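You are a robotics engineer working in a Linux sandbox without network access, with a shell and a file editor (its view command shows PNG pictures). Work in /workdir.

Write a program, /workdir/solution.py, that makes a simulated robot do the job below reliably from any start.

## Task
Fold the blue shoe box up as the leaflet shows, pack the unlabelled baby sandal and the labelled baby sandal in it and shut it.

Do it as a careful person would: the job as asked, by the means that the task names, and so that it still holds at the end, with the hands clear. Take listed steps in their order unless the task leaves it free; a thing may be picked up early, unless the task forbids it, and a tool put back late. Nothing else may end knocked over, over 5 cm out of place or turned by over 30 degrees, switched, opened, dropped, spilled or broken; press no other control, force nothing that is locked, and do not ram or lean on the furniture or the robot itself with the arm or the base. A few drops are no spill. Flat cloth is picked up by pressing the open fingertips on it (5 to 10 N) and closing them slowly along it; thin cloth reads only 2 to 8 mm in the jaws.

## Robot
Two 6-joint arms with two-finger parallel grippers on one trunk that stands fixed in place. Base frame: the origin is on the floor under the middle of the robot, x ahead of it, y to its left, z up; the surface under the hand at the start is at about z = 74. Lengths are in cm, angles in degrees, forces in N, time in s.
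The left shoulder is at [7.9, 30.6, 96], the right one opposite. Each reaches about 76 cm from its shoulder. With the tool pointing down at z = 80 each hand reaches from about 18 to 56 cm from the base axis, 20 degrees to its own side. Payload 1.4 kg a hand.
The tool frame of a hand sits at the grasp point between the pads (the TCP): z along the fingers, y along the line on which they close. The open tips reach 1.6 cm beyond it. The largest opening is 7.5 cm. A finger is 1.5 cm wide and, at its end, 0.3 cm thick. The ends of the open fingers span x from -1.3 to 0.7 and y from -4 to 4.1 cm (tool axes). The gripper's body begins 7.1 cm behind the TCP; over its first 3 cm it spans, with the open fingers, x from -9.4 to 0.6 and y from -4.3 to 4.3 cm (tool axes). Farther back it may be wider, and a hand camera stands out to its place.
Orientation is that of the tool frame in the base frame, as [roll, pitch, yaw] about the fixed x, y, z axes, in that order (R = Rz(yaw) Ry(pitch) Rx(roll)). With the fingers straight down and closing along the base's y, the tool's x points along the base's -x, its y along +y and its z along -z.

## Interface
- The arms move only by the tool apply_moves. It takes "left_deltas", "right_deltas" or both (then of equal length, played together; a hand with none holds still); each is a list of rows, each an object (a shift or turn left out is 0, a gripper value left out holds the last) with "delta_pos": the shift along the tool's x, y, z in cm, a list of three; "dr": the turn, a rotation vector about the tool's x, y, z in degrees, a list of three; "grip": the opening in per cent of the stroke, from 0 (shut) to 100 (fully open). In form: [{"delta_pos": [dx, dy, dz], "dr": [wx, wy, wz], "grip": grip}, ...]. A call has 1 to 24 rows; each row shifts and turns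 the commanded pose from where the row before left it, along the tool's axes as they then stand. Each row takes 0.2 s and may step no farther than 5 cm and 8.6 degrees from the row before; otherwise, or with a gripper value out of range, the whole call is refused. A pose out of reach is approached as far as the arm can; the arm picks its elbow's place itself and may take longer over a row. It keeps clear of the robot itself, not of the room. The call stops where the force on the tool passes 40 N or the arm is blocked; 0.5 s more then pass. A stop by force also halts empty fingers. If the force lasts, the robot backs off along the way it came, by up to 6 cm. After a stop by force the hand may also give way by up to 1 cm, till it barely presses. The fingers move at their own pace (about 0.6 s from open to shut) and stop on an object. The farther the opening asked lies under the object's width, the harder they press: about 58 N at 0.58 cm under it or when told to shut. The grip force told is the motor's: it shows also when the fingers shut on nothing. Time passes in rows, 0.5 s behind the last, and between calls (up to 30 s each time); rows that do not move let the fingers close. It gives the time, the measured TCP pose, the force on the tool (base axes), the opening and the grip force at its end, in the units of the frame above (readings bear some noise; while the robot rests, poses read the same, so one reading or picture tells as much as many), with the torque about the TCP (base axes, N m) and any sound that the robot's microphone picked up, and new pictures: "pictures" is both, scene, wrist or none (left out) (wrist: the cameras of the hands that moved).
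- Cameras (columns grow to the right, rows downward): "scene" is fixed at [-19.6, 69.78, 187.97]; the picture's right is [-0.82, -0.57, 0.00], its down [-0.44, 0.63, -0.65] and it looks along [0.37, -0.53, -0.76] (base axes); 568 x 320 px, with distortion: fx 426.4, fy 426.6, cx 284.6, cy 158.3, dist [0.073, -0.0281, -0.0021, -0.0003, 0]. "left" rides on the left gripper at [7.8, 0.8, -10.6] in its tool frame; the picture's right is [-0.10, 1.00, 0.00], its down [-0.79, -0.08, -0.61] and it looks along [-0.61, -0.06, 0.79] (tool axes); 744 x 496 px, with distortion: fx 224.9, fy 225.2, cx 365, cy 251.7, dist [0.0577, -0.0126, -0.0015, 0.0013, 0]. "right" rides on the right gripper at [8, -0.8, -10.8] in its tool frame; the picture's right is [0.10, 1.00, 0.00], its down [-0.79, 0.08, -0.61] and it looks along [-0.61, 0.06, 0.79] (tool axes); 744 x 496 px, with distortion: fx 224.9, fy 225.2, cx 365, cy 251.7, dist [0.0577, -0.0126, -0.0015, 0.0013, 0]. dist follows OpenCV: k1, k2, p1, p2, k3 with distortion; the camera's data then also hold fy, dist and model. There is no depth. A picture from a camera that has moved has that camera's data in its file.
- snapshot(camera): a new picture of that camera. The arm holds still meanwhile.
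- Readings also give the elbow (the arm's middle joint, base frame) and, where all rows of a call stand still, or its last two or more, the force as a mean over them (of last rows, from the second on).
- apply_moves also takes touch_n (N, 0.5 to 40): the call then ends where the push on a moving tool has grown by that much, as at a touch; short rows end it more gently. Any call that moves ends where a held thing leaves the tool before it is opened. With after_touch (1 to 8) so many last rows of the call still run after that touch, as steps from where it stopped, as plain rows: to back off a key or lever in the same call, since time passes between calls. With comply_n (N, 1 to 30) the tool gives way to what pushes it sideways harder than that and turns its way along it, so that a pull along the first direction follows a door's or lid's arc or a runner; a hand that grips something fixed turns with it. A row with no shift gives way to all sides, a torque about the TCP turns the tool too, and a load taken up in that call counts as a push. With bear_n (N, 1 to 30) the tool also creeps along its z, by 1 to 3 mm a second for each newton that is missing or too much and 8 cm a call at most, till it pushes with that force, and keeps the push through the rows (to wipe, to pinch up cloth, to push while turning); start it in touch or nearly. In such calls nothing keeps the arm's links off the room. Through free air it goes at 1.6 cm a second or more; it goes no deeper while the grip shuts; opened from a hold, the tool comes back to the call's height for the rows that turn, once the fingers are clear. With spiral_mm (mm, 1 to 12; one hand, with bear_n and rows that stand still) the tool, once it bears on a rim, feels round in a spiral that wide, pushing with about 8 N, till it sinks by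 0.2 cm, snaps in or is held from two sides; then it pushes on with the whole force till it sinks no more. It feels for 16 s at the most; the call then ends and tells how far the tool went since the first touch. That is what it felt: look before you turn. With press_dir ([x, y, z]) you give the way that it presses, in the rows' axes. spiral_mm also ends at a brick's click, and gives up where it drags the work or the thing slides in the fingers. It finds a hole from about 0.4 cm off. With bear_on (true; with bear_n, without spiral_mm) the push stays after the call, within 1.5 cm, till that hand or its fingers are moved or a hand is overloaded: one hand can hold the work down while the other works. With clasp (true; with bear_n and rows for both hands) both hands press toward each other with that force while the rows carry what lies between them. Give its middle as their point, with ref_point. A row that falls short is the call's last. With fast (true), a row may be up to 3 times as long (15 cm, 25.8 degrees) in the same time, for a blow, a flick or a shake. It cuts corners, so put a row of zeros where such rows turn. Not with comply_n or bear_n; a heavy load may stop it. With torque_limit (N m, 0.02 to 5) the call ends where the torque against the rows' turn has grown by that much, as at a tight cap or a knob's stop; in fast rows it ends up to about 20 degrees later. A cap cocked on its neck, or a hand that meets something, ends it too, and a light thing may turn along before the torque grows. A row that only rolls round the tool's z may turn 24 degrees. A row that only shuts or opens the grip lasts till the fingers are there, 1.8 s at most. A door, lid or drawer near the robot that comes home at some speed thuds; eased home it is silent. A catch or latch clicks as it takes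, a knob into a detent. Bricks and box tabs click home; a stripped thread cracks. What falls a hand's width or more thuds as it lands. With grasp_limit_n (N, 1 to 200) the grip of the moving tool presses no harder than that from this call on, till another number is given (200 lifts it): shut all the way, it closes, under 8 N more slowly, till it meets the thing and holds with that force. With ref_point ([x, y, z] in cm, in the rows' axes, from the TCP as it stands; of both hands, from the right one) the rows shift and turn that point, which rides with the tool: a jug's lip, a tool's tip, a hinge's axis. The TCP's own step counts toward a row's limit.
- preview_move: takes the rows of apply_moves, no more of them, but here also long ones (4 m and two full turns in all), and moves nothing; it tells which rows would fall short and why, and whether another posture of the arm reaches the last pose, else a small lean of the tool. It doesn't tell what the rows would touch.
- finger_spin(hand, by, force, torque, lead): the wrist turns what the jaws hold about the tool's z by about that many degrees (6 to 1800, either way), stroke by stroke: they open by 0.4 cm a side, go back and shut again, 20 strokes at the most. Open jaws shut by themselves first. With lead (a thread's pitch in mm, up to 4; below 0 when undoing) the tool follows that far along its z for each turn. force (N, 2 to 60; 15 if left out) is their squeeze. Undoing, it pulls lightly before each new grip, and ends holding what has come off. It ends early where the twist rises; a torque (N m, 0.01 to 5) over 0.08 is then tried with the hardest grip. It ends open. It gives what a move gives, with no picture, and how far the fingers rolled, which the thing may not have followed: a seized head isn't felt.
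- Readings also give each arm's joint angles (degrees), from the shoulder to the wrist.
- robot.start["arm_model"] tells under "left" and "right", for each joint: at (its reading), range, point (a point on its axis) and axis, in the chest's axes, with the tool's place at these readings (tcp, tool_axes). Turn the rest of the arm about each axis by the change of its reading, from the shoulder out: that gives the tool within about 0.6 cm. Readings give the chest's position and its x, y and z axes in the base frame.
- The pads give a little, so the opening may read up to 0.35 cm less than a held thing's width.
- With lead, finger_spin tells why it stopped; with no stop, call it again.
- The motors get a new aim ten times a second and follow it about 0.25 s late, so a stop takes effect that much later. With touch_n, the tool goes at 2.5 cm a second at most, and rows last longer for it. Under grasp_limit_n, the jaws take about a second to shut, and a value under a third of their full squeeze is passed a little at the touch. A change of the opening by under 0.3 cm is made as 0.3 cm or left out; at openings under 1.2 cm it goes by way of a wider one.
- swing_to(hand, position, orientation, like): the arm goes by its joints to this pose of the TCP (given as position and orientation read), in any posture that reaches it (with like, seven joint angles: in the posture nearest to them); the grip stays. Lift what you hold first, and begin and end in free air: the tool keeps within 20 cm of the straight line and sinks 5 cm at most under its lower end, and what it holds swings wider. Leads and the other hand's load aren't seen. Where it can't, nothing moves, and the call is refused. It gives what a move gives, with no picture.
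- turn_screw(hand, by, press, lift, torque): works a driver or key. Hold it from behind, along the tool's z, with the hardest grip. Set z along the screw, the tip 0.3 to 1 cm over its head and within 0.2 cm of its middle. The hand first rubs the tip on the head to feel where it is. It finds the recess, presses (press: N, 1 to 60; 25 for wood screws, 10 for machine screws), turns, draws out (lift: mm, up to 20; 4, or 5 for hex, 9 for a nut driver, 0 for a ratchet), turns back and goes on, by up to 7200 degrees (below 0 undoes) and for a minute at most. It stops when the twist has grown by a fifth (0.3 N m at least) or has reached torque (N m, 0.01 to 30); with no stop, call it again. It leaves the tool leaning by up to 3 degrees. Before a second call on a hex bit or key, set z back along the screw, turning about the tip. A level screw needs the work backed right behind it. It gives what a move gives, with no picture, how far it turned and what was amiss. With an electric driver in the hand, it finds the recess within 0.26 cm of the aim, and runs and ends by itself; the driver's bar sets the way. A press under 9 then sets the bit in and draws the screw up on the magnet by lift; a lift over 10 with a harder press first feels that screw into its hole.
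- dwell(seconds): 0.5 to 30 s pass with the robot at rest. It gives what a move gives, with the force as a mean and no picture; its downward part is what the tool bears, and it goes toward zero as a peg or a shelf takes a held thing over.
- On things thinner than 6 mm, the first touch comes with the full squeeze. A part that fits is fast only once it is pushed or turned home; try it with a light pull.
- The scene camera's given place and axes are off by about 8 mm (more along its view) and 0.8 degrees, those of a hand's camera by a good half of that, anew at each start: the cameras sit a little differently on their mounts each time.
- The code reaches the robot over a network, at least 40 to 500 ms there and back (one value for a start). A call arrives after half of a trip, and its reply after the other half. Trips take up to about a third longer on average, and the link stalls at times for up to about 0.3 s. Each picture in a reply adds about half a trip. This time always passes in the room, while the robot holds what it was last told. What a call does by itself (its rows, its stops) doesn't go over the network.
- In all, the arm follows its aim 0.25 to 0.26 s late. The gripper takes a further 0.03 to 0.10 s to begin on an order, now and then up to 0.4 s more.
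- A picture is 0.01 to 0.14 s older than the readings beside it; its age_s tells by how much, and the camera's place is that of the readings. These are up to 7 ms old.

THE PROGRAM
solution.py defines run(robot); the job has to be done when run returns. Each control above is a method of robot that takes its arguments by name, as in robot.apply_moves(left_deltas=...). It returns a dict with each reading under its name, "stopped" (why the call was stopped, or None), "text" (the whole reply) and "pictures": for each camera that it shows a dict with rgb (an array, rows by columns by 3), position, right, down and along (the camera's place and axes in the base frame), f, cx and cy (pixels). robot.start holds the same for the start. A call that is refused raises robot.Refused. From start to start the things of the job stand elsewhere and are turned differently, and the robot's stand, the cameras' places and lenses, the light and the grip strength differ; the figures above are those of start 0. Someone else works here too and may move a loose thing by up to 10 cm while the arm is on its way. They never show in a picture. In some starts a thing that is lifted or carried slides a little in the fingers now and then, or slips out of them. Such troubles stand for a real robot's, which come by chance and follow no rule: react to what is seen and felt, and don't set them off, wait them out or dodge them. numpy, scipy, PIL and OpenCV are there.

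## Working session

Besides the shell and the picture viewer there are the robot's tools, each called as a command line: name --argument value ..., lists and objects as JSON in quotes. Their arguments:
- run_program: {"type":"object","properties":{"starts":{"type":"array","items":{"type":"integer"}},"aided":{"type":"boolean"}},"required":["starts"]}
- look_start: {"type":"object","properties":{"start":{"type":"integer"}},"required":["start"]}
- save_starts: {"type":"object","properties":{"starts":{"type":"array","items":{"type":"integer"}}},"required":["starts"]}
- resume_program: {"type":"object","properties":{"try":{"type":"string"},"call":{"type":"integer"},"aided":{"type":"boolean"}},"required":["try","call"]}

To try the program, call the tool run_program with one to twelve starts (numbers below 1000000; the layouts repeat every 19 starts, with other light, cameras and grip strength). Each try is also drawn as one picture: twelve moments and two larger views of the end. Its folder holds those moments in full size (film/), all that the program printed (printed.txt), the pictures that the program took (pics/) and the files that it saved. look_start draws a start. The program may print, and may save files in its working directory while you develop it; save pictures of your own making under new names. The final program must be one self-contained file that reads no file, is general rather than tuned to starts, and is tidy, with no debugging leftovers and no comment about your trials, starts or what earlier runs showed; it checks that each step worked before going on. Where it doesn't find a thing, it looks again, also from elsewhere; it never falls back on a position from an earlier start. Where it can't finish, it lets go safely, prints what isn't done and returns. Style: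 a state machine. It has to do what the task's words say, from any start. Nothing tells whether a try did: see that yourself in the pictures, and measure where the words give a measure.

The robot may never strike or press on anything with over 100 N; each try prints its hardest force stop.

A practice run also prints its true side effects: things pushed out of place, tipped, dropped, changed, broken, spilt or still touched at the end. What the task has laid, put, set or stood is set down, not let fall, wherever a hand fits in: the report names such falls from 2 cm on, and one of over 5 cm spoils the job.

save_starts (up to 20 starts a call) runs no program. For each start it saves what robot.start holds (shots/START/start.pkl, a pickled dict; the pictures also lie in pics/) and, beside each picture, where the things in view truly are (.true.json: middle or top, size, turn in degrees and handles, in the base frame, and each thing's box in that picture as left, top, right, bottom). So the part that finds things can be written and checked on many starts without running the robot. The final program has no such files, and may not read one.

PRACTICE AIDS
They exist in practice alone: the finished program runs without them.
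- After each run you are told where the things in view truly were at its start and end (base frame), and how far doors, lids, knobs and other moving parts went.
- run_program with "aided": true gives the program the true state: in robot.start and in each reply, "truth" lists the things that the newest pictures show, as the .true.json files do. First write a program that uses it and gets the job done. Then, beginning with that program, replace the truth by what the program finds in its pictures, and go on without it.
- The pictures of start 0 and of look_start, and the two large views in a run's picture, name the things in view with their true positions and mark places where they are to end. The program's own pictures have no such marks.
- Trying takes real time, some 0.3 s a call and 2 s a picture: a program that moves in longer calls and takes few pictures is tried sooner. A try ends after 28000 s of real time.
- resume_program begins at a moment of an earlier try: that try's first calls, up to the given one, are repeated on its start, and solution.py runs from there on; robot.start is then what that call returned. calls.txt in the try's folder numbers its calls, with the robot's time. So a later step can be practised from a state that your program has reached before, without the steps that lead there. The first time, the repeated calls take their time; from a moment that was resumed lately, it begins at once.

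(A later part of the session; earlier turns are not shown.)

```bash
cd /workdir; cat s/g_fold.py
```

```text
# ---------------------------------------------------------------- folding card

MOST_GIVE = 11.5  # an arm that stays farther behind its command counts as blocked


class Folding(Workplace):
    """The ways in which the hands hold, slide and fold the card."""

    def hold(self, hold, force=22):
        self.hover('left', hold.x, hold.y, 9, *hold[2:], grip=0)
        self.look('left')
        p = self.box.at(hold.x, hold.y, CARD)
        self.held = p, self.pose('left', p, *hold[2:])
        while np.linalg.norm(self.arms.order('left', TIP, *self.held, -force * UP)[0] - p) > MOST_GIVE:
            force -= 1
        self.arms.follow('left', landing(*self.held, force), rest=2)
        self.note('held %d' % force, 'left')
        require(np.linalg.norm(self.arms.at('left') - p) < 2.5, 'the fingers missed the card')

    def lift_hold(self):
        p, R = self.held
        self.arms.follow('left', [(p, R, -4 * UP)] + raised('left', p, R, 0, 2, 5))
        self.held = None

    def release(self):
        """Takes the free hand away, then the one that holds."""
        self.go_home('right')
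        self.lift_hold()
        self.go_home('left')

    def slide(self, goal):
        """Drags the blank to a place with the fingertips of both hands."""
        arms, box, start = self.arms, self.box, self.box.place
        spots = {'left': vec(-2, 22, CARD), 'right': vec(-2, -13.5, CARD)}

        def stop(hand, part, force=None):
            x, y, yaw = start + (goal - start) * part
            p = vec(x, y, box.origin[2]) + rot_z(yaw) @ spots[hand]
            return p, within_reach(hand, p, facing(-85 * SIDE[hand], 5), margin=14), force

        for hand in reversed(SIDE):
            p, R, _ = stop(hand, 0)
            arms.travel(hand, p + 3 * UP, R, height=self.clearance(), grip=0)
        ways = {hand: stop(hand, 1)[0] - stop(hand, 0)[0] for hand in SIDE}
        pulls = {hand: 3 * way / max(np.linalg.norm(way), 1) for hand, way in ways.items()}
        parts = sweep(0, 1, 1.2 / max(*map(np.linalg.norm, ways.values()), 1))
        plan = [(0, 0, 0), (0, 3, 0), (0, 5, 0), (0, 5, 0)] + [(part, 5, 1) for part in parts]
        arms.play({hand: [arms.order(hand, TIP, *stop(hand, part, pull * pulls[hand] - press * UP))
                          for part, press, pull in plan] for hand in SIDE}, rest=2)
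        lifts = {hand: (arms.at(hand), arms.axes(hand)) for hand in SIDE}
        arms.play({hand: [arms.order(hand, TIP, p, R, -3 * UP)]
                   + [arms.order(hand, TIP, p + z * UP, R) for z in (0, 1.5, 4, 8, 11)]
                   for hand, (p, R) in lifts.items()})
        near, far = lifts['right'][0], lifts['left'][0]
        box.yaw = bearing(far - near) - 90
        box.origin[:2] = (near - box.axes @ spots['right'])[:2]
        self.go_home('left')

    def place_blank(self, tolerance=(1.8, 2.5, 4.5)):
        """Brings the blank to where it is folded, unless it lies there."""
        for leniency in (1, 1, 1.1, 1.2, 1.4, 1.6, 1.8):
            if self.box_near(WORK_PLACE, vec(*tolerance) * leniency):
                return
            if self.box.angles['far side'] > 60:
                self.take(FAR_SIDE, {})
                self.drag(FAR_SIDE, WORK_PLACE)
                self.leave(FAR_SIDE)
            else:
                self.slide(WORK_PLACE + 0.2 * (WORK_PLACE - self.box.place))
            try:
                self.overview()
                self.go_home('right')
            except Trouble:
                self.locate(range(-60, 61, 6))
        raise Trouble('the blank does not slide to where it can be folded')

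    def arc(self, stroke):
        """The point on the hinge, the way from it at any angle, and the tool axes at any lean."""
        box, out = self.box, self.box.axes @ stroke.out
        return (box.at(*stroke.hinge, CARD), lambda angle: vec(*cos_sin(angle)) @ [out, UP],
                lambda lean: box.axes @ stroke.axes(lean))

    def look_at(self, stroke, *scans):
        hinge, way, leaning = self.arc(stroke)
        above = hinge + way(0) * (stroke.length - 2) + 11 * UP
        self.arms.travel('right', above, within_reach('right', above, leaning(0)),
                         height=self.level(9), grip=7.5, rest=2)
        self.look('right', *scans)

    def touch_down(self, stroke, R, opening):
        """Sets the finger on the table beside the edge; gives its depth and the force to bear."""
        arms, hand, pad = self.arms, 'right', stroke.pad(opening)
        hinge, way, _ = self.arc(stroke)
        start = hinge + way(0) * (stroke.length + 1.4)
        arms.travel(hand, start + 6 * UP, R, pad, grip=opening)
        arms.follow(hand, landing(start, R, 6), pad, rest=2)
        sunk = (start - arms.at(hand, pad))[2]
        return UP * min(sunk, 0.9), UP * (-3.5 if sunk < 0.9 else 0)

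    def pry(self, stroke, top, leans):
        """Carries an edge up on the shut fingers by friction and back, which leaves a crease ajar.

        The fingers lean over the card, from the first lean to the second, to keep their bite.
        """
        arms, hand, pad, length = self.arms, 'right', stroke.pad(0), stroke.length
        hinge, way, leaning = self.arc(stroke)
        depth, bear = self.touch_down(stroke, leaning(leans[0]), 0)
        to_hold = self.held[0] - hinge - way(0) * length
        aside = way(0) - to_hold / (to_hold @ way(0))

        def stop(angle, force, gap=0, bear=0):
            return (hinge - depth + way(angle) * (length + gap),
                    leaning(np.interp(angle, (0, top), leans)), bear + (aside - way(angle)) * force)

        arms.follow(hand, [stop(0, force, gap, bear) for gap, force in
                           ((1, 0), (0.4, 1.5), (0, 3), (0, 4.5), (0, 6))], pad, rest=2)
        self.note('pushed %.2f' % depth[2], hand, pad)
        for angles in ((0, 1, 2, 4, 6, 9, 12), sweep(15, top, 3)):
            arms.follow(hand, [stop(a, 6) for a in angles], pad)
            self.note('pried', hand, pad)
            if np.linalg.norm(arms.at(hand, pad) + depth - hinge) < length - 2.5:
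                break
        else:
            arms.wait(8)
            angles = sweep(top - 3, 3, 4)
            arms.follow(hand, [stop(a, 3 + 3 * a / top) for a in angles], pad)
        arms.follow(hand, [stop(angles[-1], 1), stop(angles[-1], 0, 2), stop(angles[-1], 0, 3)], pad)
        arms.line(hand, arms.at(hand) + 7 * UP, leaning(0))

    def crease(self, stroke, first):
        """Gets behind a panel that is ajar and folds it far over, so that it stays upright."""
        arms, hand, length, pad = self.arms, 'right', stroke.length, stroke.pad(3)
        hinge, way, leaning = self.arc(stroke)
        R, middle = leaning(-5), max(first - 15, 60)

        def behind(angle):
            return hinge + way(angle) * (length - 2.2)

        if first < 60:
            depth, _ = self.touch_down(stroke, R, 7.5)

            def under(angle):
                return hinge - depth + way(angle) * length - UP * min(2.2, angle / 22 + 0.6)

            arms.follow(hand, [(under(9) + way(0) * 1.2, R), (under(first) + way(0) * 0.5, R)]
                        + [(under(a), R, -way(0) * np.interp(a, (9, 18, 40, 70), (3, 6.5, 6.5, 3.5)))
                           for a in sweep(first, middle - 5, 5)], stroke.pad(7.5))
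        else:
            arms.travel(hand, behind(middle) + way(0) * 3, R, pad, height=self.level(10), grip=3)
        self.note('half', hand, stroke.pad(7.5))
        arms.follow(hand, [(behind(a), R, way(a + 90) * 3.5) for a in sweep(middle, 140, 9)]
                    + [(behind(143), R, -way(0) * push * 0.4 - UP * push) for push in (6, 9, 12.5)],
                    pad, grip=3)
        arms.wait(10)
        self.note('creased', hand, pad)
        arms.follow(hand, [(behind(140), R, -UP * 5)]
                    + [(behind(a), R) for a in (135, 120, 105, 90, 72)]
                    + [(behind(72) + UP * z, R) for z in (2, 5)], pad)

    def grasp(self, pinch, angles, flat=None):
        """Place and axes of the tool on the pinched panel at these hinge angles."""
        p, R = self.box.on_panel(pinch.panel, pinch.x, pinch.y, angles, flat)
        return p, R @ pinch.axes

    def pinch(self, pinch, pose):
        self.arms.follow(pinch.hand, [pose], grip=0, rest=4)
        self.note('pinched', pinch.hand)
        require(0.07 < self.arms.width[pinch.hand] < 0.9, 'the jaws missed the ' + pinch.panel)

    def take(self, pinch, state, clear=8):
        """Looks at a panel from this far off and pinches it, in the tool axes of a state."""
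        arms, hand = self.arms, pinch.hand
        arms.travel(hand, *backed(hand, *self.grasp(pinch, state), clear)[0],
                    height=self.level(10), grip=pinch.opening, rest=2)
        self.look(hand)
        pose = self.grasp(pinch, state)
        arms.follow(hand, backed(hand, self.grasp(pinch, {})[0], pose[1], *sweep(clear - 2, 0, 2)),
                    rest=1)
        self.pinch(pinch, pose)

    def bend(self, pinch, states, back=0, seconds=10, flat=None):
        """Takes the hinges through the states by a pinched panel, and back to one of them."""
        poses = [self.grasp(pinch, state, flat) for state in states]
        self.arms.follow(pinch.hand, poses)
        self.arms.wait(seconds)
        self.note('bent', pinch.hand)
        self.arms.follow(pinch.hand, poses[back:][::-1])
        self.box.angles.update(states[back])

    def drag(self, pinch, goal):
        """Slides the blank to a place by a pinched panel."""
        start, stops = self.box.place, []
        for part in sweep(0, 1, 0.15):
            self.box.put(start + (goal - start) * part)
            stops.append(self.grasp(pinch, {}))
        self.arms.follow(pinch.hand, stops, rest=2)
        self.arms.settle(pinch.hand, *stops[-1])

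    def leave(self, pinch, clear=8):
        stops = backed(pinch.hand, *self.grasp(pinch, {}), 0, 0, 0, *sweep(2, clear - 1, 3))
        self.arms.follow(pinch.hand, stops, grip=4)

    def swing_by(self, pinch, states, back, clear=8, seconds=10):
        self.take(pinch, states[0], clear)
        self.bend(pinch, states, back, seconds)
        self.leave(pinch, clear)

    def look_at_front(self, y=-11):
        """Sees how the front is folded; gives the height of the inner wall's edge."""
        self.hover('right', -1, y, 13, 0, 8)
        self.look('right', FRONT_STATES)
        return self.box.on_panel('inner wall', 0, -22.8)[0][2] - self.level(0)

    def roll_front(self):
        """Folds the inner wall over the ears, one finger inside and one outside the front wall."""
        arms, box = self.arms, self.box

        def stop(y, finger, front, over, lean, ahead, up):
            over = max(over, box.angles['wall top'] + box.angles['inner wall'])
            state = {'front wall': front, 'wall top': over * 0.7, 'inner wall': over * 0.3}
            p, R = box.on_panel('inner wall', -4, y, state)
            axes = box.axes @ facing(0, 0, lean)
            return p - R[:, 2] * 0.15 - axes @ finger, axes, box.axes @ vec(0, ahead, up)

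        wedge = vec(0, 0.7, -1.3)
        R = box.axes @ facing(0, 0, 38)
        p = box.at(-4, -23.6, 0.1)
        arms.travel('right', p + 6 * UP, R, height=self.level(9), grip=0)
        arms.follow('right', [(p + z * UP, R) for z in (4, 2.4, 1.4, 0.7, 0.3, 0, 0)]
                    + [stop(-22.8, wedge, *row) for row in (
                        (0, 12, 38, 1.5, 0), (3, 19, 38, 2, 1), (7, 26, 38, 2.2, 1.5),
                        (12, 32, 38, 2.4, 1.6), (18, 35, 36, 2.4, 1.2), (26, 35, 33, 2.2, 0.7),
                        (35, 35, 30, 2.2, 0.3))], rest=1)
        self.note('lifted', 'right')
        for opening, *row in (
                (2, 48, 35, 24, 2, 0), (4, 60, 35, 20, 2, -0.3), (6, 72, 35, 16, 2, -0.5),
                (7.5, 82, 35, 14, 2.2, -0.8), (7.5, 87, 43, 14, 3, -2), (7.5, 87, 55, 14, 2.5, -3.5),
                (7.5, 87, 68, 14, 2, -4), (7.5, 87, 80, 14, 1.8, -4.2), (7.5, 87, 92, 14, 1.5, -4.5),
                (6.8, 87, 104, 13, 1.5, -4.5), (5.8, 87, 116, 10, 1.5, -4.5), (5, 88, 128, 6, 1.5, -4),
                (4.2, 88, 140, 2, 1.5, -3.5), (3.2, 89, 152, 0, 1.5, -3)):
            arms.follow('right', [stop(-20.7, vec(0, opening / 2, 0), *row)], grip=opening, rest=1)
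            self.note('roll %d %d' % tuple(row[:2]), 'right', TIP + vec(0, opening / 2, 0), every=3)

    def lock_front(self):
        """Pinches the inner wall in, then presses it down with the palm between slack jaws."""
        arms, box = self.arms, self.box
        R = box.axes @ facing(0, -20)

        def work(opening, *rows, **options):
            stops = [(box.at(-5.5, -8.75, z) + R @ (PALM - TIP), R, box.axes @ vec(0, 1.5, -press))
                     for z, press in rows]
            arms.follow('right', stops, PALM, grip=opening, rest=3, **options)
            self.note('lock %s' % opening, 'right')
            require(arms.width['right'] > 0.4, 'the jaws missed the front wall')

        work(3, (4, 0))
        work(1.6, (4, 0), (4, 0), (3.4, 0))
        work(0, (3.4, 0), grasp_limit_n=40)
        work(1.05, (3, 0), (2.6, 0), *((2.2, press) for press in (3, 8, 14, 20, 24)))
        for opening in (1.05, 2):
            arms.wait(3)
            work(0, (2.2, 24))
            work(opening, (2.2, 24))
        work(3, (2.2, 10), (2.6, 0), (4, 0), grasp_limit_n=200)

    def on_front(self):
        p, R = self.grasp(FRONT, {'front wall': 90})
        return p + R[:, 1] * 0.3, R

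    def take_front(self):
        """Grips the tray by its front wall."""
        arms = self.arms
        if self.tray is None:
            arms.travel('right', *backed('right', *self.on_front(), 8)[0], height=self.level(11),
                        grip=5, rest=2)
            self.look('right')
            arms.follow('right', backed('right', *self.on_front(), 6, 4, 2, 0), rest=1)
            arms.jaws('right', 0)
            require(0.4 < arms.width['right'] < 1.3, 'the jaws missed the front wall')
            self.tray = np.r_[self.box.place, 0]

    def turn_tray(self, x, y, yaw, tip=0):
        """Slides the tray to a place by its front wall, tips it forward and bears on it."""
        self.take_front()
        box, start, goal, stops = self.box, self.tray, vec(x, y, yaw, tip), []
        for part in sweep(0, 1, 1 / max(*abs(goal - start) / vec(2, 2, 4, 4), 1)):
            *box.origin[:2], box.yaw, box.angles['base'] = start + (goal - start) * part
            stops.append(self.on_front())
        self.tray = goal
        self.arms.follow('right', stops + [(*stops[-1], -UP * push) for push in (2, 5, 8)], rest=1)
        self.note('turned', 'right')
        require(self.arms.width['right'] > 0.4, 'the front wall slipped out of the jaws')

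    def place_tray(self):
        """Slides the tray to where it is packed and shut, and lets go of it."""
        self.turn_tray(*PACK_PLACE)
        self.box.put(PACK_PLACE)
        self.tray = None
        self.arms.follow('right', [self.on_front()])
        self.withdraw('right')

    def look_at_lid(self, *scans):
        self.hover('left', -13, 21, max(self.box.top() + 4, 19), 0, 10)
        self.look('left', *scans)

    def on_lid(self, back, lid, along, push, pull=0):
        """A stop for the left fingers on the lid's outer face, or behind its end while it is low."""
        box, angles = self.box, {'back wall': back, 'lid': lid}
        R = box.axes @ facing(0, 0, -np.interp(back + lid, (66, 90), (36, 25)))
        p, axes = box.on_panel('lid', -4, 15.72 + along, angles)
        p = p - axes[:, 2] * 0.3
        if back + lid < 66:
            p = box.on_panel('lid', -4, 32.98, angles)[0] + R @ vec(0, 1.2, 3.5)
        return p, within_reach('left', p, R), axes[:, 2] * push - box.axes[:, 1] * pull

    def on_front_of(self, *places):
        """Stops for the right fingers, which point down at the front of the box."""
        return [(self.box.at(0, y, z), self.box.axes @ facing(90, 45)) for y, z in places]

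    def lower_lid(self):
        """Swings the back wall up and the lid half over, while the right fingers stop the box.

        The left fingers slide toward the lid's crease as they push, which keeps the box down.
        """
        arms, box = self.arms, self.box
        self.hover('right', 0, -10, 14, 90, 10, grip=4)
        self.look('right')
        arms.follow('right', self.on_front_of((-13, 11), (-11.5, 4), (-9.3, 3.5)), HEEL)
        self.look_at_lid(LID_POSES)
        back, lid = box.angles['back wall'], box.angles['lid']

        def over(first, last):
            return [self.on_lid(90, a, np.interp(a, (lid, lid + 30), (14, 11)), 1)
                    for a in sweep(first, last, 6)]

        p, R, _ = self.on_lid(back, lid, 14, 0)
        starts = [p + box.axes @ vec(0, y, z) for y, z in ((5, 10), (4.5, 4), (3, 0))]
        starts = [(start, within_reach('left', start, R)) for start in starts]
        arms.travel('left', *starts[0], height=self.clearance(), grip=0)
        arms.follow('left', starts + [self.on_lid(a, lid, 14, 0.7) for a in sweep(back, 90, 6)]
                    + over(lid, max(lid, 38)), rest=1)
        self.note('half', 'left')
        arms.follow('right', self.on_front_of((-13, 4), (-16, 6), (-17, 12), (-16, 19)), HEEL)
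        arms.follow('left', over(max(lid, 38), 51), rest=2)
        box.angles.update({'back wall': 90, 'lid': 52})
        self.note('lowered', 'left')

    def tuck_flap(self):
        """The right fingers push the flap in behind the front wall while the left lower the lid."""
        arms, box = self.arms, self.box

        def on_flap(lid, flap, along, push=0, gap=0.1):
            p, R = box.on_panel('flap', 0, 32.98 + along, {'back wall': 90, 'lid': lid, 'flap': flap})
            return p - R[:, 2] * gap, box.axes @ facing(90, 45), R[:, 2] * push

        self.look('right')
        _, y, z = box.local(arms.at('left') - box.on_panel('lid', 0, 15.72, {'back wall': 90})[0]
                            + box.origin)
        lid, flap = bearing(vec(z, -y)) + 1.5, min(box.angles['flap'], 68)
        require(40 < lid < 64, 'the lid is not under the fingers')
        arms.follow('right', [on_flap(lid, flap, 4.4, gap=gap) for gap in (4, 1.5)], HEEL, rest=1)
        self.note('before %.0f %.0f' % (lid, flap), 'right', HEEL)
        arms.follow('right', [on_flap(lid + 5 * part, flap + (117 - flap) * part, 4.4, 2.5 * part)
                              for part in sweep(0, 1, 0.125)], HEEL, rest=1)
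        self.note('folded', 'right', HEEL)
        rows = [(a, np.interp(a, (66, 76), (117, 108)), np.interp(a, (lid + 5, 70), (4.4, 3.4)), 2.5)
                for a in sweep(lid + 5, 76, 2)]
        arms.play({'left': [arms.order('left', TIP, *self.on_lid(90, row[0] - 1, 11, 1.8, 1))
                            for row in rows],
                   'right': [arms.order('right', HEEL, *on_flap(*row)) for row in rows]}, rest=2)
        self.note('tucked', 'right', HEEL)
        height = box.local(arms.at('right', HEEL))[2]
        arms.play({'left': [arms.order('left', TIP, *self.on_lid(90, 78, 11, 2))] * 2,
                   'right': [arms.order('right', HEEL, *stop)
                             for stop in [on_flap(76, 95, 3.4), *self.on_front_of((-13, 11))]]})
        return height < 10

    def press_lid(self, force):
        """Presses the lid down with the left fingers and lifts them off."""
        self.arms.follow('left', [self.on_lid(90, lid, 11, push) for lid, push in
                                  ((80, 2.5), (83, 3), (86, 3), (88, 3), (89, force))], rest=3)
        self.arms.wait(5)
        self.note('pressed', 'left')
        self.arms.follow('left', backed('left', *self.on_lid(90, 90, 11, 0)[:2], 0, 2, 6, 12))

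    def is_shut(self):
        """Whether the lid's front edge is down at the front wall."""
        _, y, z = self.box.local(self.box.on_panel('lid', 0, 32.98)[0])
        return y < -7 and z < 7.9
```

```bash
cd /workdir; cat s/h_job.py s/z_dev.py
```

```text
# ---------------------------------------------------------------- handling the sandals

SLOTS = (3.9, -3.0)  # where the sandals lie across the box, along its y
GRIP_HEIGHT, SHIFT, CARRY = 1.8, 5, 10.5  # fingertip heights: to take, to lay aside, to pack


def card_rims(place, names=HINGES):
    """The outlines of panels of the flat blank at this place, on the table."""
    rims = np.vstack([PANELS[name].rim[::2] for name in names])
    return (rims @ rot_z(place[2]).T)[:, :2] + place[:2]


def gap(a, b):
    return np.linalg.norm(a[:, None, :2] - b[:, :2], axis=2).min()


class Handling(Folding):
    """Finds, lifts and sets down the sandals."""

    def scout(self, hand):
        """Views of this hand's side of the table, and the sandals that they show there."""
        views, found = [], []
        for x, y in ((40, 42), (54, 40), (38, 54)):
            p = vec(x, y * SIDE[hand], self.level(21))
            self.arms.travel(hand, *upright(hand, p, 0, 8), height=self.level(14), grip=7.5, rest=2)
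            views.append(self.view(hand))
            found += [sandal for sandal in see_sandals(views[-1], self.level(0))
                      if sandal.p[1] * SIDE[hand] > 12 and sandal.area < 160
                      and max(abs(self.box.local(sandal.p))) > 9]
            if found and len(views) > 1:
                break
        return views, sorted(found, key=lambda sandal: abs(sandal.area - 82))

    def hand_heading(self, hand, sandal):
        """The heading along a sandal that needs the least roll of the wrist."""
        return outward(hand, sandal.p) + wrap(sandal.heading - outward(hand, sandal.p), 180)

    def above(self, hand, sandal, height):
        return upright(hand, sandal.p + UP * height, self.hand_heading(hand, sandal))

    def lift(self, hand, sandal, height):
        """Looks at a sandal till it lies under the hand, takes it and raises it."""
        arms = self.arms
        for _ in range(4):
            arms.travel(hand, *self.above(hand, sandal, 12.5), height=self.level(12), grip=7.5, rest=2)
            seen = see_sandals(self.view(hand), self.level(0))
            require(seen, 'a sandal is not where it was')
            before, sandal = sandal, min(seen, key=lambda s: np.linalg.norm(s.p - sandal.p))
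            self.note('sandal %s %.0f a%.0f' % (sandal.p.round(1), sandal.heading, sandal.area), hand, sandals=True)
            if (np.linalg.norm(sandal.p - before.p) < 2
                    and abs(wrap(sandal.heading - before.heading, 180)) < 20):
                break
        p, R = self.above(hand, sandal, GRIP_HEIGHT)
        p = p + UP * max(4 * abs(R[2, 1]) - 1, 0)
        arms.travel(hand, *backed(hand, p, R, 8)[0])
        arms.follow(hand, backed(hand, p, R, 6, 4.5, 3, 1.5, 0.5, 0), rest=2)
        self.note('around', hand, sandals=True)
        require(arms.at(hand)[2] < p[2] + 1.8, 'the fingers landed on a sandal')
        arms.jaws(hand, 0, grasp_limit_n=25)
        self.taken = hand, p, R
        arms.follow(hand, raised(hand, p, R, *sweep(1, height - GRIP_HEIGHT, 2.5)))
        self.note('lifted', hand, sandals=True)
        require(arms.width[hand] > 2, 'the jaws missed a sandal')

    def set_down(self, hand, p, R, short=3.2):
        """Lowers the sandal till it rests and lets go, unless it stays too far short of p."""
        arms = self.arms
        stops = raised(hand, p, R, *sweep(max(arms.at(hand)[2] - p[2], 2), 2, 2), 1, 0.4, 0)
        arms.follow(hand, stops + [(p, R, -2 * UP)], rest=2)
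        self.note('down', hand, sandals=True)
        if arms.at(hand)[2] > p[2] + short:
            arms.follow(hand, stops[::-1])
            raise Trouble('a sandal meets something on its way down')
        arms.jaws(hand, 6.4, grasp_limit_n=200)
        self.taken = None
        arms.follow(hand, backed(hand, p, R, 1, 3, 6, 9, 11), rest=2)

    def in_the_way(self, hand, sandal, margin=0):
        """Whether a sandal lies where the blank slides, the hands fold or the lid will stand."""
        start = self.box.place
        path = np.vstack([card_rims(start + (WORK_PLACE - start) * part) for part in (0, 0.3, 0.7)])
        work = np.vstack([card_rims(WORK_PLACE), card_rims(WORK_PLACE - (0, 8, 0), FRONT_PANELS)])
        if gap(sandal.spine(), path) < 3 + margin or gap(sandal.spine(), work) < 6.5 + margin:
            return True
        p, R = self.above(hand, sandal, GRIP_HEIGHT)
        return gap(p - np.outer((0, 9, 18), R[:, 2]), card_rims(PACK_PLACE, ['lid'])) < 8.5 + margin

    def free_spot(self, hand, views):
        """A place for a sandal on bare table, out of the way and within easy reach."""
        footprint = np.mgrid[-8:9:2, -6:7:2, 0:1].reshape(3, -1).T
        spots = [Sandal(vec(x, y * SIDE[hand], self.level(0)), heading, 0)
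                 for x in range(36, 65, 2) for y in range(26, 60, 2) for heading in (0, 90)]
        spots.sort(key=lambda spot: np.linalg.norm(spot.p - shoulder(hand)) + spot.heading / 20)
        bare = [cv2.dilate((view.table | view.green).astype(np.uint8), np.ones((9, 9)))
                for view in views]
        for spot in spots:
            points = spot.p + footprint @ rot_z(spot.heading).T
            seen = np.max([view.at(mask, points[None]) for view, mask in zip(views, bare)], 0)
            if seen.mean() > 0.97 and not self.in_the_way(hand, spot, 1):
                return spot
        raise Trouble('there is no room to lay a sandal aside')

    def lay_aside(self, hand):
        """Moves the sandal on this side out of the way, if it is in it."""
        for _ in range(4):
            views, sandals = self.scout(hand)
            self.note('scouted %s' % [(s.p.round(1), round(s.heading)) for s in sandals], hand, sandals=True)
            if not sandals or not self.in_the_way(hand, sandals[0]):
                self.go_home(hand)
                return
            spot = self.free_spot(hand, views)
            self.lift(hand, sandals[0], SHIFT)
            self.arms.line(hand, *self.above(hand, spot, SHIFT))
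            self.set_down(hand, *self.above(hand, spot, GRIP_HEIGHT))
        raise Trouble('a sandal stays in the way')

    def contents(self):
        """The sandals that lie in the box; two that touch show as one of twice the area."""
        self.hover('right', 0, 0, 15, 90)
        inside = [sandal for sandal in see_sandals(self.look('right'), self.level(0))
                  if max(abs(self.box.local(sandal.p))) < 9]
        self.note('contents %s' % [(fmt(self.box.local(s.p)), round(s.heading - self.box.yaw), round(s.area)) for s in inside], 'right', sandals=True)
        return inside

    def stow(self, hand, sandal, slot):
        """Carries a sandal past the raised lid and sets it down in the box."""
        arms, box = self.arms, self.box
        self.lift(hand, sandal, CARRY)
        if hand == 'left':
            for x, y, heading in ((32, 34, -60), (29, 3, -80)):
                arms.line(hand, *upright(hand, vec(x, y, self.level(CARRY + 2)), heading))
        arms.line(hand, *upright(hand, box.at(0, slot, CARRY), box.yaw), rest=2)
        self.look(hand)
        require(arms.width[hand] > 2, 'a sandal slipped out of the jaws')
        require(self.box_near(PACK_PLACE, (5, 5, 15)), 'the box has moved away')
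        self.set_down(hand, *upright(hand, box.at(0, slot, GRIP_HEIGHT + CARD), box.yaw))
        self.go_home(hand)


# ---------------------------------------------------------------- the state machine

class State(Enum):
    """Each state is worked by the method of Job that bears its name."""
    SEARCH = 'finding the blank'
    CALIBRATE = 'calibrating the arms'
    LAY_OUT = 'laying the blank out'
    FAR_SIDE = 'folding the far side up'
    NEAR_SIDE = 'folding the near side up'
    EARS = 'turning the ears in'
    FRONT = 'folding and locking the front wall'
    BACK = 'folding the back wall up'
    WINGS = 'folding the wings of the lid'
    FLAP = 'folding the flap of the lid'
    PACK = 'packing the sandals'
    SHUT = 'shutting the lid'
    DONE = 'done'


class Job(Handling):
    """The states; each checks its result and gives the state that follows."""

    def search(self):
        for hand in SIDE:
            self.arms.swing(hand, HOME[hand], DOWN)
        self.locate(range(-180, 180, 6))
        if abs(self.box.yaw) > 90:
            x, y, yaw = self.box.place
            self.arms.mirror()
            self.calibration = Calibration(self.arms)
            self.box.put((x, -y, wrap(180 - yaw)))
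        return State.CALIBRATE

    def calibrate(self):
        self.survey()
        return State.LAY_OUT

    def lay_out(self):
        for hand in SIDE:
            self.lay_aside(hand)
        self.overview()
        self.go_home('right')
        self.place_blank((0.8, 1.3, 2.2))
        self.survey()
        return State.FAR_SIDE

    def loosen_far_side(self):
        """Holds the far side down and pries the rest of the blank up."""
        self.hold(FAR_HOLD)
        self.look_at(NEAR_PRY)
        self.pry(NEAR_PRY, 30, (19, 33))
        self.release()

    def loosen_near_side(self):
        """Holds the near side down, clear of the table's edge, and lifts the far side."""
        standing = self.box.angles['far side']
        self.take(FAR_SIDE, {})
        self.drag(FAR_SIDE, INLAND_PLACE)
        self.hold(NEAR_HOLD)
        self.box.put(INLAND_PLACE)
        self.bend(FAR_SIDE, [{'near side': a, 'far side': standing - a * 0.66}
                             for a in sweep(0, 46, 4)], flat='near side')
        self.lift_hold()
        self.arms.line('left', self.box.at(-12, 24, 9), self.arms.axes('left'))
        self.go_home('left')
        self.drag(FAR_SIDE, WORK_PLACE)
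        self.leave(FAR_SIDE)
        self.go_home('right')

    def fold_side(self, name, loosen):
        hold, stroke = RAISING[name]
        self.place_blank()
        if self.box.angles[name] < 5:
            loosen()
            self.box.angles[name] = 10
            self.save('ajar_' + name.split()[0])
        self.hold(hold)
        for attempt in range(4):
            self.look_at(stroke, scan(name, range(0, 121, 15)))
            angle = self.box.angles[name]
            if angle > 80:
                self.box.angles.update({ear: -8 for ear in PANELS if PANELS[ear].parent == name})
                self.release()
                return
            require(angle >= 5 or not attempt, 'the %s lies flat again' % name)
            self.crease(stroke, max(angle, 9))
        raise Trouble('the %s does not stay up' % name)

    def far_side(self):
        self.fold_side('far side', self.loosen_far_side)
        return State.NEAR_SIDE

    def near_side(self):
        self.fold_side('near side', self.loosen_near_side)
        return State.EARS

    def ears(self):
        self.place_blank()
        self.hold(EAR_HOLD, 14)
        for _ in range(3):
            for pinch in EARS:
                name, side = pinch.panel, PANELS[pinch.panel].parent
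                if self.box.angles[name] < 68:
                    turns = sweep(max(self.box.angles[name], 15), 147, 6)
                    leans = np.interp(turns, (15, 50), (88 + pinch.way % 90, 88))
                    self.swing_by(pinch, [{name: a, side: b} for a, b in zip(turns, leans)],
                                  back=abs(turns - 90).argmin())
            self.overview(*(scan(pinch.panel, (-10, 15, 40, 65, 85, 105)) for pinch in EARS))
            if all(self.box.angles[pinch.panel] >= 68 for pinch in EARS):
                self.release()
                return State.FRONT
        raise Trouble('an ear does not stay in')

    def loosen_front(self):
        """Tips the blank forward by an ear, so that the table creases the front wall."""
        self.swing_by(EARS[0], [{'base': a, 'front wall': a} for a in sweep(0, 38, 4)], back=0)
        self.box.angles['front wall'] = 12

    def front(self):
        arms, box = self.arms, self.box
        self.place_blank()
        self.look_at_front()
        if box.angles['front wall'] < 20 and self.look_at_front(-20) < 1.2:
            self.loosen_front()
            require(self.look_at_front(-20) > 0.9, 'the front wall lies flat again')
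            self.save('ajar_front')
        self.go_home('right')
        self.hold(FRONT_HOLD)
        if box.angles['front wall'] < 80:
            self.look_at_front(-20)
            arms.clicks = 0
            self.roll_front()
            self.save('rolled')
            for _ in range(4):
                if arms.clicks < 2:
                    self.lock_front()
            self.withdraw('right')
            self.look_at_front()
            require(arms.clicks >= 2 or box.angles['front wall'] >= 80, 'the tabs do not go home')
        box.angles.update({name: 90 for name in HINGES if 'front' in name or 'side' in name
                           or name in ('wall top', 'inner wall')})
        self.release()
        return State.BACK

    def back(self):
        """Tips the tray so that the flap can be taken, and swings the back wall up by it."""
        arms, box = self.arms, self.box
        self.turn_tray(39.5, -12.5, -6, 20)
        poses = []
        for a in sweep(24, 90, 6):
            p, R = self.grasp(FLAP, {'base': 0, 'back wall': a, 'lid': a / 12, 'flap': -a / 12})
            poses.append((p + UP * TAUT * (a - 24) / 66, R))
        arms.travel('left', *backed('left', *poses[0], 8)[0], height=self.level(14), grip=7.5)
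        arms.follow('left', backed('left', *poses[0], 6, 4, 2, 0, -1), rest=1)
        self.turn_tray(39.5, -12.5, -6)
        self.pinch(FLAP, poses[0])
        arms.follow('left', poses)
        box.angles.update({'back wall': 25, 'lid': 3})
        arms.wait(10)
        self.note('back up', 'left')
        arms.follow('left', poses[1:][::-1])
        self.withdraw('left')
        self.look_at_lid(scan('back wall', range(2, 60, 6)))
        require(box.angles['back wall'] > 15, 'the back wall lies flat again')
        return State.WINGS

    def wings(self):
        for _ in range(3):
            self.go_behind_lid()
            self.turn_tray(41.5, -17, 22, np.clip(49 - sum(map(self.box.angles.get, SWAYING)), 0, 25))
            for pinch in WINGS:
                if self.box.angles[pinch.panel] < 78:
                    turns = sweep(max(self.box.angles[pinch.panel], 0), 147, 6)
                    self.swing_by(pinch, [{pinch.panel: a} for a in turns],
                                  back=abs(turns - 87).argmin(), clear=10)
                    self.go_behind_lid()
            self.turn_tray(39.5, -12.5, -20)
            self.look_at_lid(*(scan(pinch.panel, range(0, 106, 15)) for pinch in WINGS))
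            if all(self.box.angles[pinch.panel] >= 78 for pinch in WINGS):
                return State.FLAP
        raise Trouble('a wing does not stay up')

    def flap(self):
        self.turn_tray(39.5, -12.5, -20)
        start, top = max(self.box.angles['flap'], 0), min(54 - self.box.angles['lid'], 50)
        states = [{'flap': start, 'back wall': a} for a in sweep(self.box.angles['back wall'], top, 6)]
        states += [{'flap': a, 'back wall': top - a / 7} for a in sweep(start, 120, 6)]
        self.go_behind_lid()
        self.swing_by(FLAP, states, back=-9, seconds=3)
        self.box.angles['back wall'] = states[0]['back wall']
        self.look_at_lid(scan('flap', range(0, 106, 15)))
        require(self.box.angles['flap'] > 50, 'the flap does not stay folded')
        self.go_home('left')
        self.place_tray()
        return State.PACK

    def pack(self):
        hands, box = sorted(SIDE, key=self.arms.real), self.box
        for _ in range(6):
            inside = self.contents()
            if not self.box_near(PACK_PLACE, (3, 3, 9)):
                self.place_tray()
                continue
            if sum(sandal.area for sandal in inside) > 135:
                return State.SHUT
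            across = box.local(inside[0].p)[1] if inside else 0
            if inside and (abs(across) < 1.6 or abs(wrap(inside[0].heading - box.yaw, 180)) > 25):
                self.stow('right', inside[0], SLOTS[0])
                continue
            self.go_home('right')
            for hand in hands[::-1] if inside else hands:
                sandals = self.scout(hand)[1]
                if sandals:
                    self.stow(hand, sandals[0], SLOTS[int(across > 0)])
                    break
                self.go_home(hand)
            else:
                raise Trouble('a sandal is nowhere to be seen')
        raise Trouble('the sandals do not lie in the box')

    def shut(self):
        if not self.is_shut():
            self.lower_lid()
            if self.tuck_flap():
                self.press_lid(4)
            self.go_home('right')
        self.box.angles.update(LID_STATES[0])
        self.hover('left', -14, -2, 18, 0, 10)
        self.look('left', LID_STATES)
        self.go_home('left')
        require(self.is_shut(), 'the lid does not stay shut')
        return State.DONE

    def let_go(self):
        """Sets down what is carried and takes the hands clear, the one that holds the box last."""
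        holder = 'left' if self.held else 'right'
        failures = Trouble, self.arms.robot.Refused
        if self.taken and self.arms.width[self.taken[0]] > 2:
            hand, p, R = self.taken
            with suppress(*failures):
                self.arms.travel(hand, *backed(hand, p, R, 9)[0], height=self.clearance())
                self.set_down(hand, p, R, short=np.inf)
        for hand in (OTHER[holder], holder):
            with suppress(*failures):
                if hand == 'right' and self.tray is not None:
                    self.turn_tray(*self.tray[:3])
            with suppress(*failures):
                if hand == 'left' and self.held:
                    self.lift_hold()
                else:
                    self.withdraw(hand)
            with suppress(*failures):
                self.go_home(hand)
            with suppress(*failures):
                self.arms.swing(hand, HOME[hand], DOWN)
        self.held = self.tray = self.taken = None
        self.box.angles['base'] = 0

    def work(self, state):
        """Goes from state to state; one that fails is begun anew after a fresh look."""
        failures, lost = Counter(), False
        while state is not State.DONE:
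            try:
                self.save(state, lost)
                if lost and state is not State.SEARCH:
                    self.locate(self.box.yaw + np.arange(-42, 43, 6))
                state, lost = getattr(self, state.name.lower())(), False
            except (Trouble, self.arms.robot.Refused) as trouble:
                print('%s: %s' % (state.value, trouble))
                self.note('TROUBLE %s: %s' % (state.name, trouble))
                self.let_go()
                failures[state], lost = failures[state] + 1, True
                if failures[state] > 6:
                    left = list(State)[list(State).index(state):-1]
                    print('Not done: ' + ', '.join(step.value for step in left))
                    return
        print('The sandals are packed and the box is shut.')


def run(robot):
    Job(robot).work(State.SEARCH)

# ---------------------------------------------------------------- development only
import pickle, base64, sys, traceback, zlib
np.set_printoptions(precision=1, suppress=True, linewidth=170)
_LOG = open('log.txt', 'w')
def log(*a):
    _LOG.write(' '.join(str(x) for x in a) + '\n'); _LOG.flush()
def fmt(v): return '(' + ' '.join('%.1f' % x for x in v) + ')'
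def short(k): return ''.join(w[0] for w in k.split()).upper() if k not in ('far wing', 'flap') else {'far wing': 'FWi', 'flap': 'FL'}[k]
def fang(A): return ' '.join('%s=%.0f' % (short(k), v) for k, v in A.items() if abs(v) > 1.9)
class Halt(Exception): pass
class Spy:
    def __init__(s, robot):
        s.r = robot; s.start = robot.start; s.Refused = robot.Refused; s.things = {}; s.n = 0; s.time = 0; s.absorb(robot.start)
    def absorb(s, r):
        s.last = r; s.time = r.get('time', s.time)
        for t in r.get('truth', []): s.things[t['name']] = t
        if r.get('stopped') or any('reach' in k for k in r): log('!! STOP', r['time'], r['stopped'], [str(r[k])[-160:] for k in r if 'reach' in k], where())
        for k in r if 'time' in r else ():
            if not k.startswith(('left_', 'right_', 'chest', 'stop', 'left joints', 'right joints')) and k not in ('time', 'stopped', 'text', 'pictures', 'truth', 'arm_model'): log('!! KEY', r.get('time'), k, str(r[k])[:110], where(1))
        return r
    def __getattr__(s, name):
        def call(**k):
            s.n += 1
            return s.absorb(getattr(s.r, name)(**k))
        return call
def where(n=3):
    f = sys._getframe(); o = []
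    while f:
        if isinstance(f.f_locals.get('self'), Job) and f.f_code.co_name != 'work': o.append(f.f_code.co_name + ':' + str(f.f_lineno))
        f = f.f_back
    return '<'.join(o[:n])
def plain(x):
    if isinstance(x, Camera): return ('CAM', x.__dict__)
    if type(x) in (list, tuple): return type(x)(plain(v) for v in x)
    if type(x) is dict: return {k: plain(v) for k, v in x.items()}
    return x
def rich(x):
    if type(x) is tuple and len(x) == 2 and type(x[0]) is str and x[0] == 'CAM': return Camera(**x[1])
    if type(x) in (list, tuple): return type(x)(rich(v) for v in x)
    if type(x) is dict: return {k: rich(v) for k, v in x.items()}
    return x
class Dev(Job):
    limit, until, troubles, k, c, count, state = 3, None, 0, 0, 0, 0, None
    def true_angles(s):
        A = {}
        for n, t in s.arms.robot.things.items():
            if 'now' in t and 'shoe box' in n:
                n = n.replace('blue shoe box ', '').replace('lid ', '')
                a, b = ('far', 'near') if s.arms.mirrored else ('near', 'far')
                A[n.replace('left', a).replace('right', b)] = t['now']
        return A
    def true_box(s):
        b = s.arms.robot.things.get('blue shoe box')
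        if b is None: return None
        x, y, z = b['centre']
        return vec(x, -y, wrap(180 - b['yaw']), b['tilt']) if s.arms.mirrored else vec(x, y, b['yaw'], b['tilt'])
    def true_sandals(s):
        m = -1 if s.arms.mirrored else 1
        return ' '.join(n[0].upper() + fmt([t['centre'][0], m * t['centre'][1], t['centre'][2] - 74, wrap(m * (t['yaw'] + 90), 180), t.get('tilt', 0)]) for n, t in s.arms.robot.things.items() if n.endswith('baby sandal'))
    def note(s, tag, hand=None, point=TIP, every=1, sandals=False):
        s.count += 1
        if s.count % every: return
        a = s.arms; t = s.true_box(); o = ['##', tag, a.robot.time]
        if hand:
            p, R = a.true_pose(hand, a.sent[hand])
            o += [hand[0], fmt(a.at(hand, point) - 74 * UP if sandals else s.box.local(a.at(hand, point))), 'lag', fmt(s.box.axes.T @ (p + R @ point - a.at(hand, point))), 'w', a.width[hand]]
        log(*o, '' if t is None else fmt(t), s.true_sandals() if sandals else fang(s.true_angles()))
        if tag.startswith('TROUBLE'):
            log('   at', ' < '.join('%s:%d' % (f.name, f.lineno) for f in traceback.extract_tb(sys.exc_info()[2])[::-1][:5]))
            if not DRY: s.arms.picture('scene')
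            s.troubles += 1
            if s.troubles >= s.limit: raise Halt()
    def view(s, hand):
        v = Job.view(s, hand)
        if not DRY:
            s.k += 1
            pickle.dump(dict(hand=hand, rgb=v.rgb, cam=v.camera.__dict__, box=dict(s.box.__dict__), true=s.true_box(), angles=s.true_angles(), things=s.arms.robot.things, mirrored=s.arms.mirrored,
                             pose={h: (s.arms.at(h, 0 * TIP), s.arms.axes(h), s.arms.width[h]) for h in SIDE}, time=s.arms.robot.time, where=where()), open('view%03d.pkl' % s.k, 'wb'))
        return v
    def seen(s, hand, fit, angles, scans):
        t, T = s.true_box(), s.true_angles(); s.pending = ['look', s.k, hand[0], s.arms.robot.time, '%d/%d e%.1f' % (getattr(fit, 'count', 0), getattr(fit, 'wrong', 0), getattr(fit, 'error', 9)), '' if fit.good else 'BAD']
        s.pending += [fang({k: v for k, v in angles.items() if any(k in g[0] for g in scans)})] if type(scans) is tuple else [] if scans is None else [' '.join('%.2f%s' % (a, fmt(b)) for a, b in scans)]
        s.pending += ['| dA', fang({k: angles[k] - T[k] for k in T if abs(angles[k] - T[k]) > 4})] if T else []
        if not fit.good: log(*s.pending, '' if t is None else fmt(t)); s.pending = None
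    def adopt(s, hand, view, fit):
        Job.adopt(s, hand, view, fit); t = s.true_box()
        log(*s.pending, 'box', fmt(s.box.place), '' if t is None else 'err ' + fmt(s.box.place - t[:3]))
    def survey(s):
        try: Job.survey(s)
        finally:
            c = s.calibration; t = s.true_box()
            log('calib', len(c.views), getattr(c, 'residuals', None), '%.2f' % c.table, fmt(s.box.place), '' if t is None else 'err ' + fmt(s.box.place - t[:3]))
    def save(s, name, lost=False):
        if isinstance(name, State):
            s.state = name.name; name = name.name.lower()
            if s.until == s.state: s.until = None; s.save(name); raise Halt()
        s.c += 1; name = '%s%d' % (name, s.c)
        log('CHECKPOINT', name, s.arms.robot.time, 'lost' * lost)
        c = dict(s.calibration.__dict__); c['brightest'] = {h: b.copy() for h, b in (c['brightest'] or {}).items()}
        for b in c['brightest'].values(): b[:190] = 0; b[340:] = 0; b[:, :230] = 0; b[:, 520:] = 0
        if len(c['places']) > 1 and s.state != 'LAY_OUT': c['brightest'] = {}
        rest = {k: v for k, v in s.__dict__.items() if k in ('held', 'tray', 'taken', 'state', 'c') or k not in ('arms', 'calibration', 'box', 'pending', 'k', 'count', 'troubles', 'limit', 'until')}
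        pickle.dump(dict(arms={k: v for k, v in s.arms.__dict__.items() if k not in ('robot', 'reply', 'read', 'width')}, cal=plain(c), box=s.box.__dict__, rest=rest, things=s.arms.robot.things, time=s.arms.robot.time, lost=lost), open(name + '.ck', 'wb'))
    def load(s, robot, d):
        s.arms = Arms(robot); s.arms.__dict__.update(d['arms']); s.arms.take(robot.start); s.__dict__.update(d['rest'])
        robot.things = {**d['things'], **robot.things}; robot.time = d['time']
        s.calibration = Calibration.__new__(Calibration); s.calibration.__dict__.update(rich(d['cal']))
        s.box = Box(0, 0, 0, 74); s.box.__dict__.update(d['box'])
DRY = None
def run(robot):
    robot = Spy(robot)
    if STATE: j = Dev.__new__(Dev); j.load(robot, pickle.loads(zlib.decompress(base64.b64decode(STATE))))
    else: j = Dev(robot); j.state = 'SEARCH'
    globals()['JOB'] = j
    try: main(j); log('END', robot.time, robot.n, 'calls', j.troubles, 'troubles', fang(j.true_angles()))
    except Halt: log('HALT', robot.time, fang(j.true_angles()))
    except Exception:
        log('!! EXC', traceback.format_exc()[-700:])
        if DRY: raise
```

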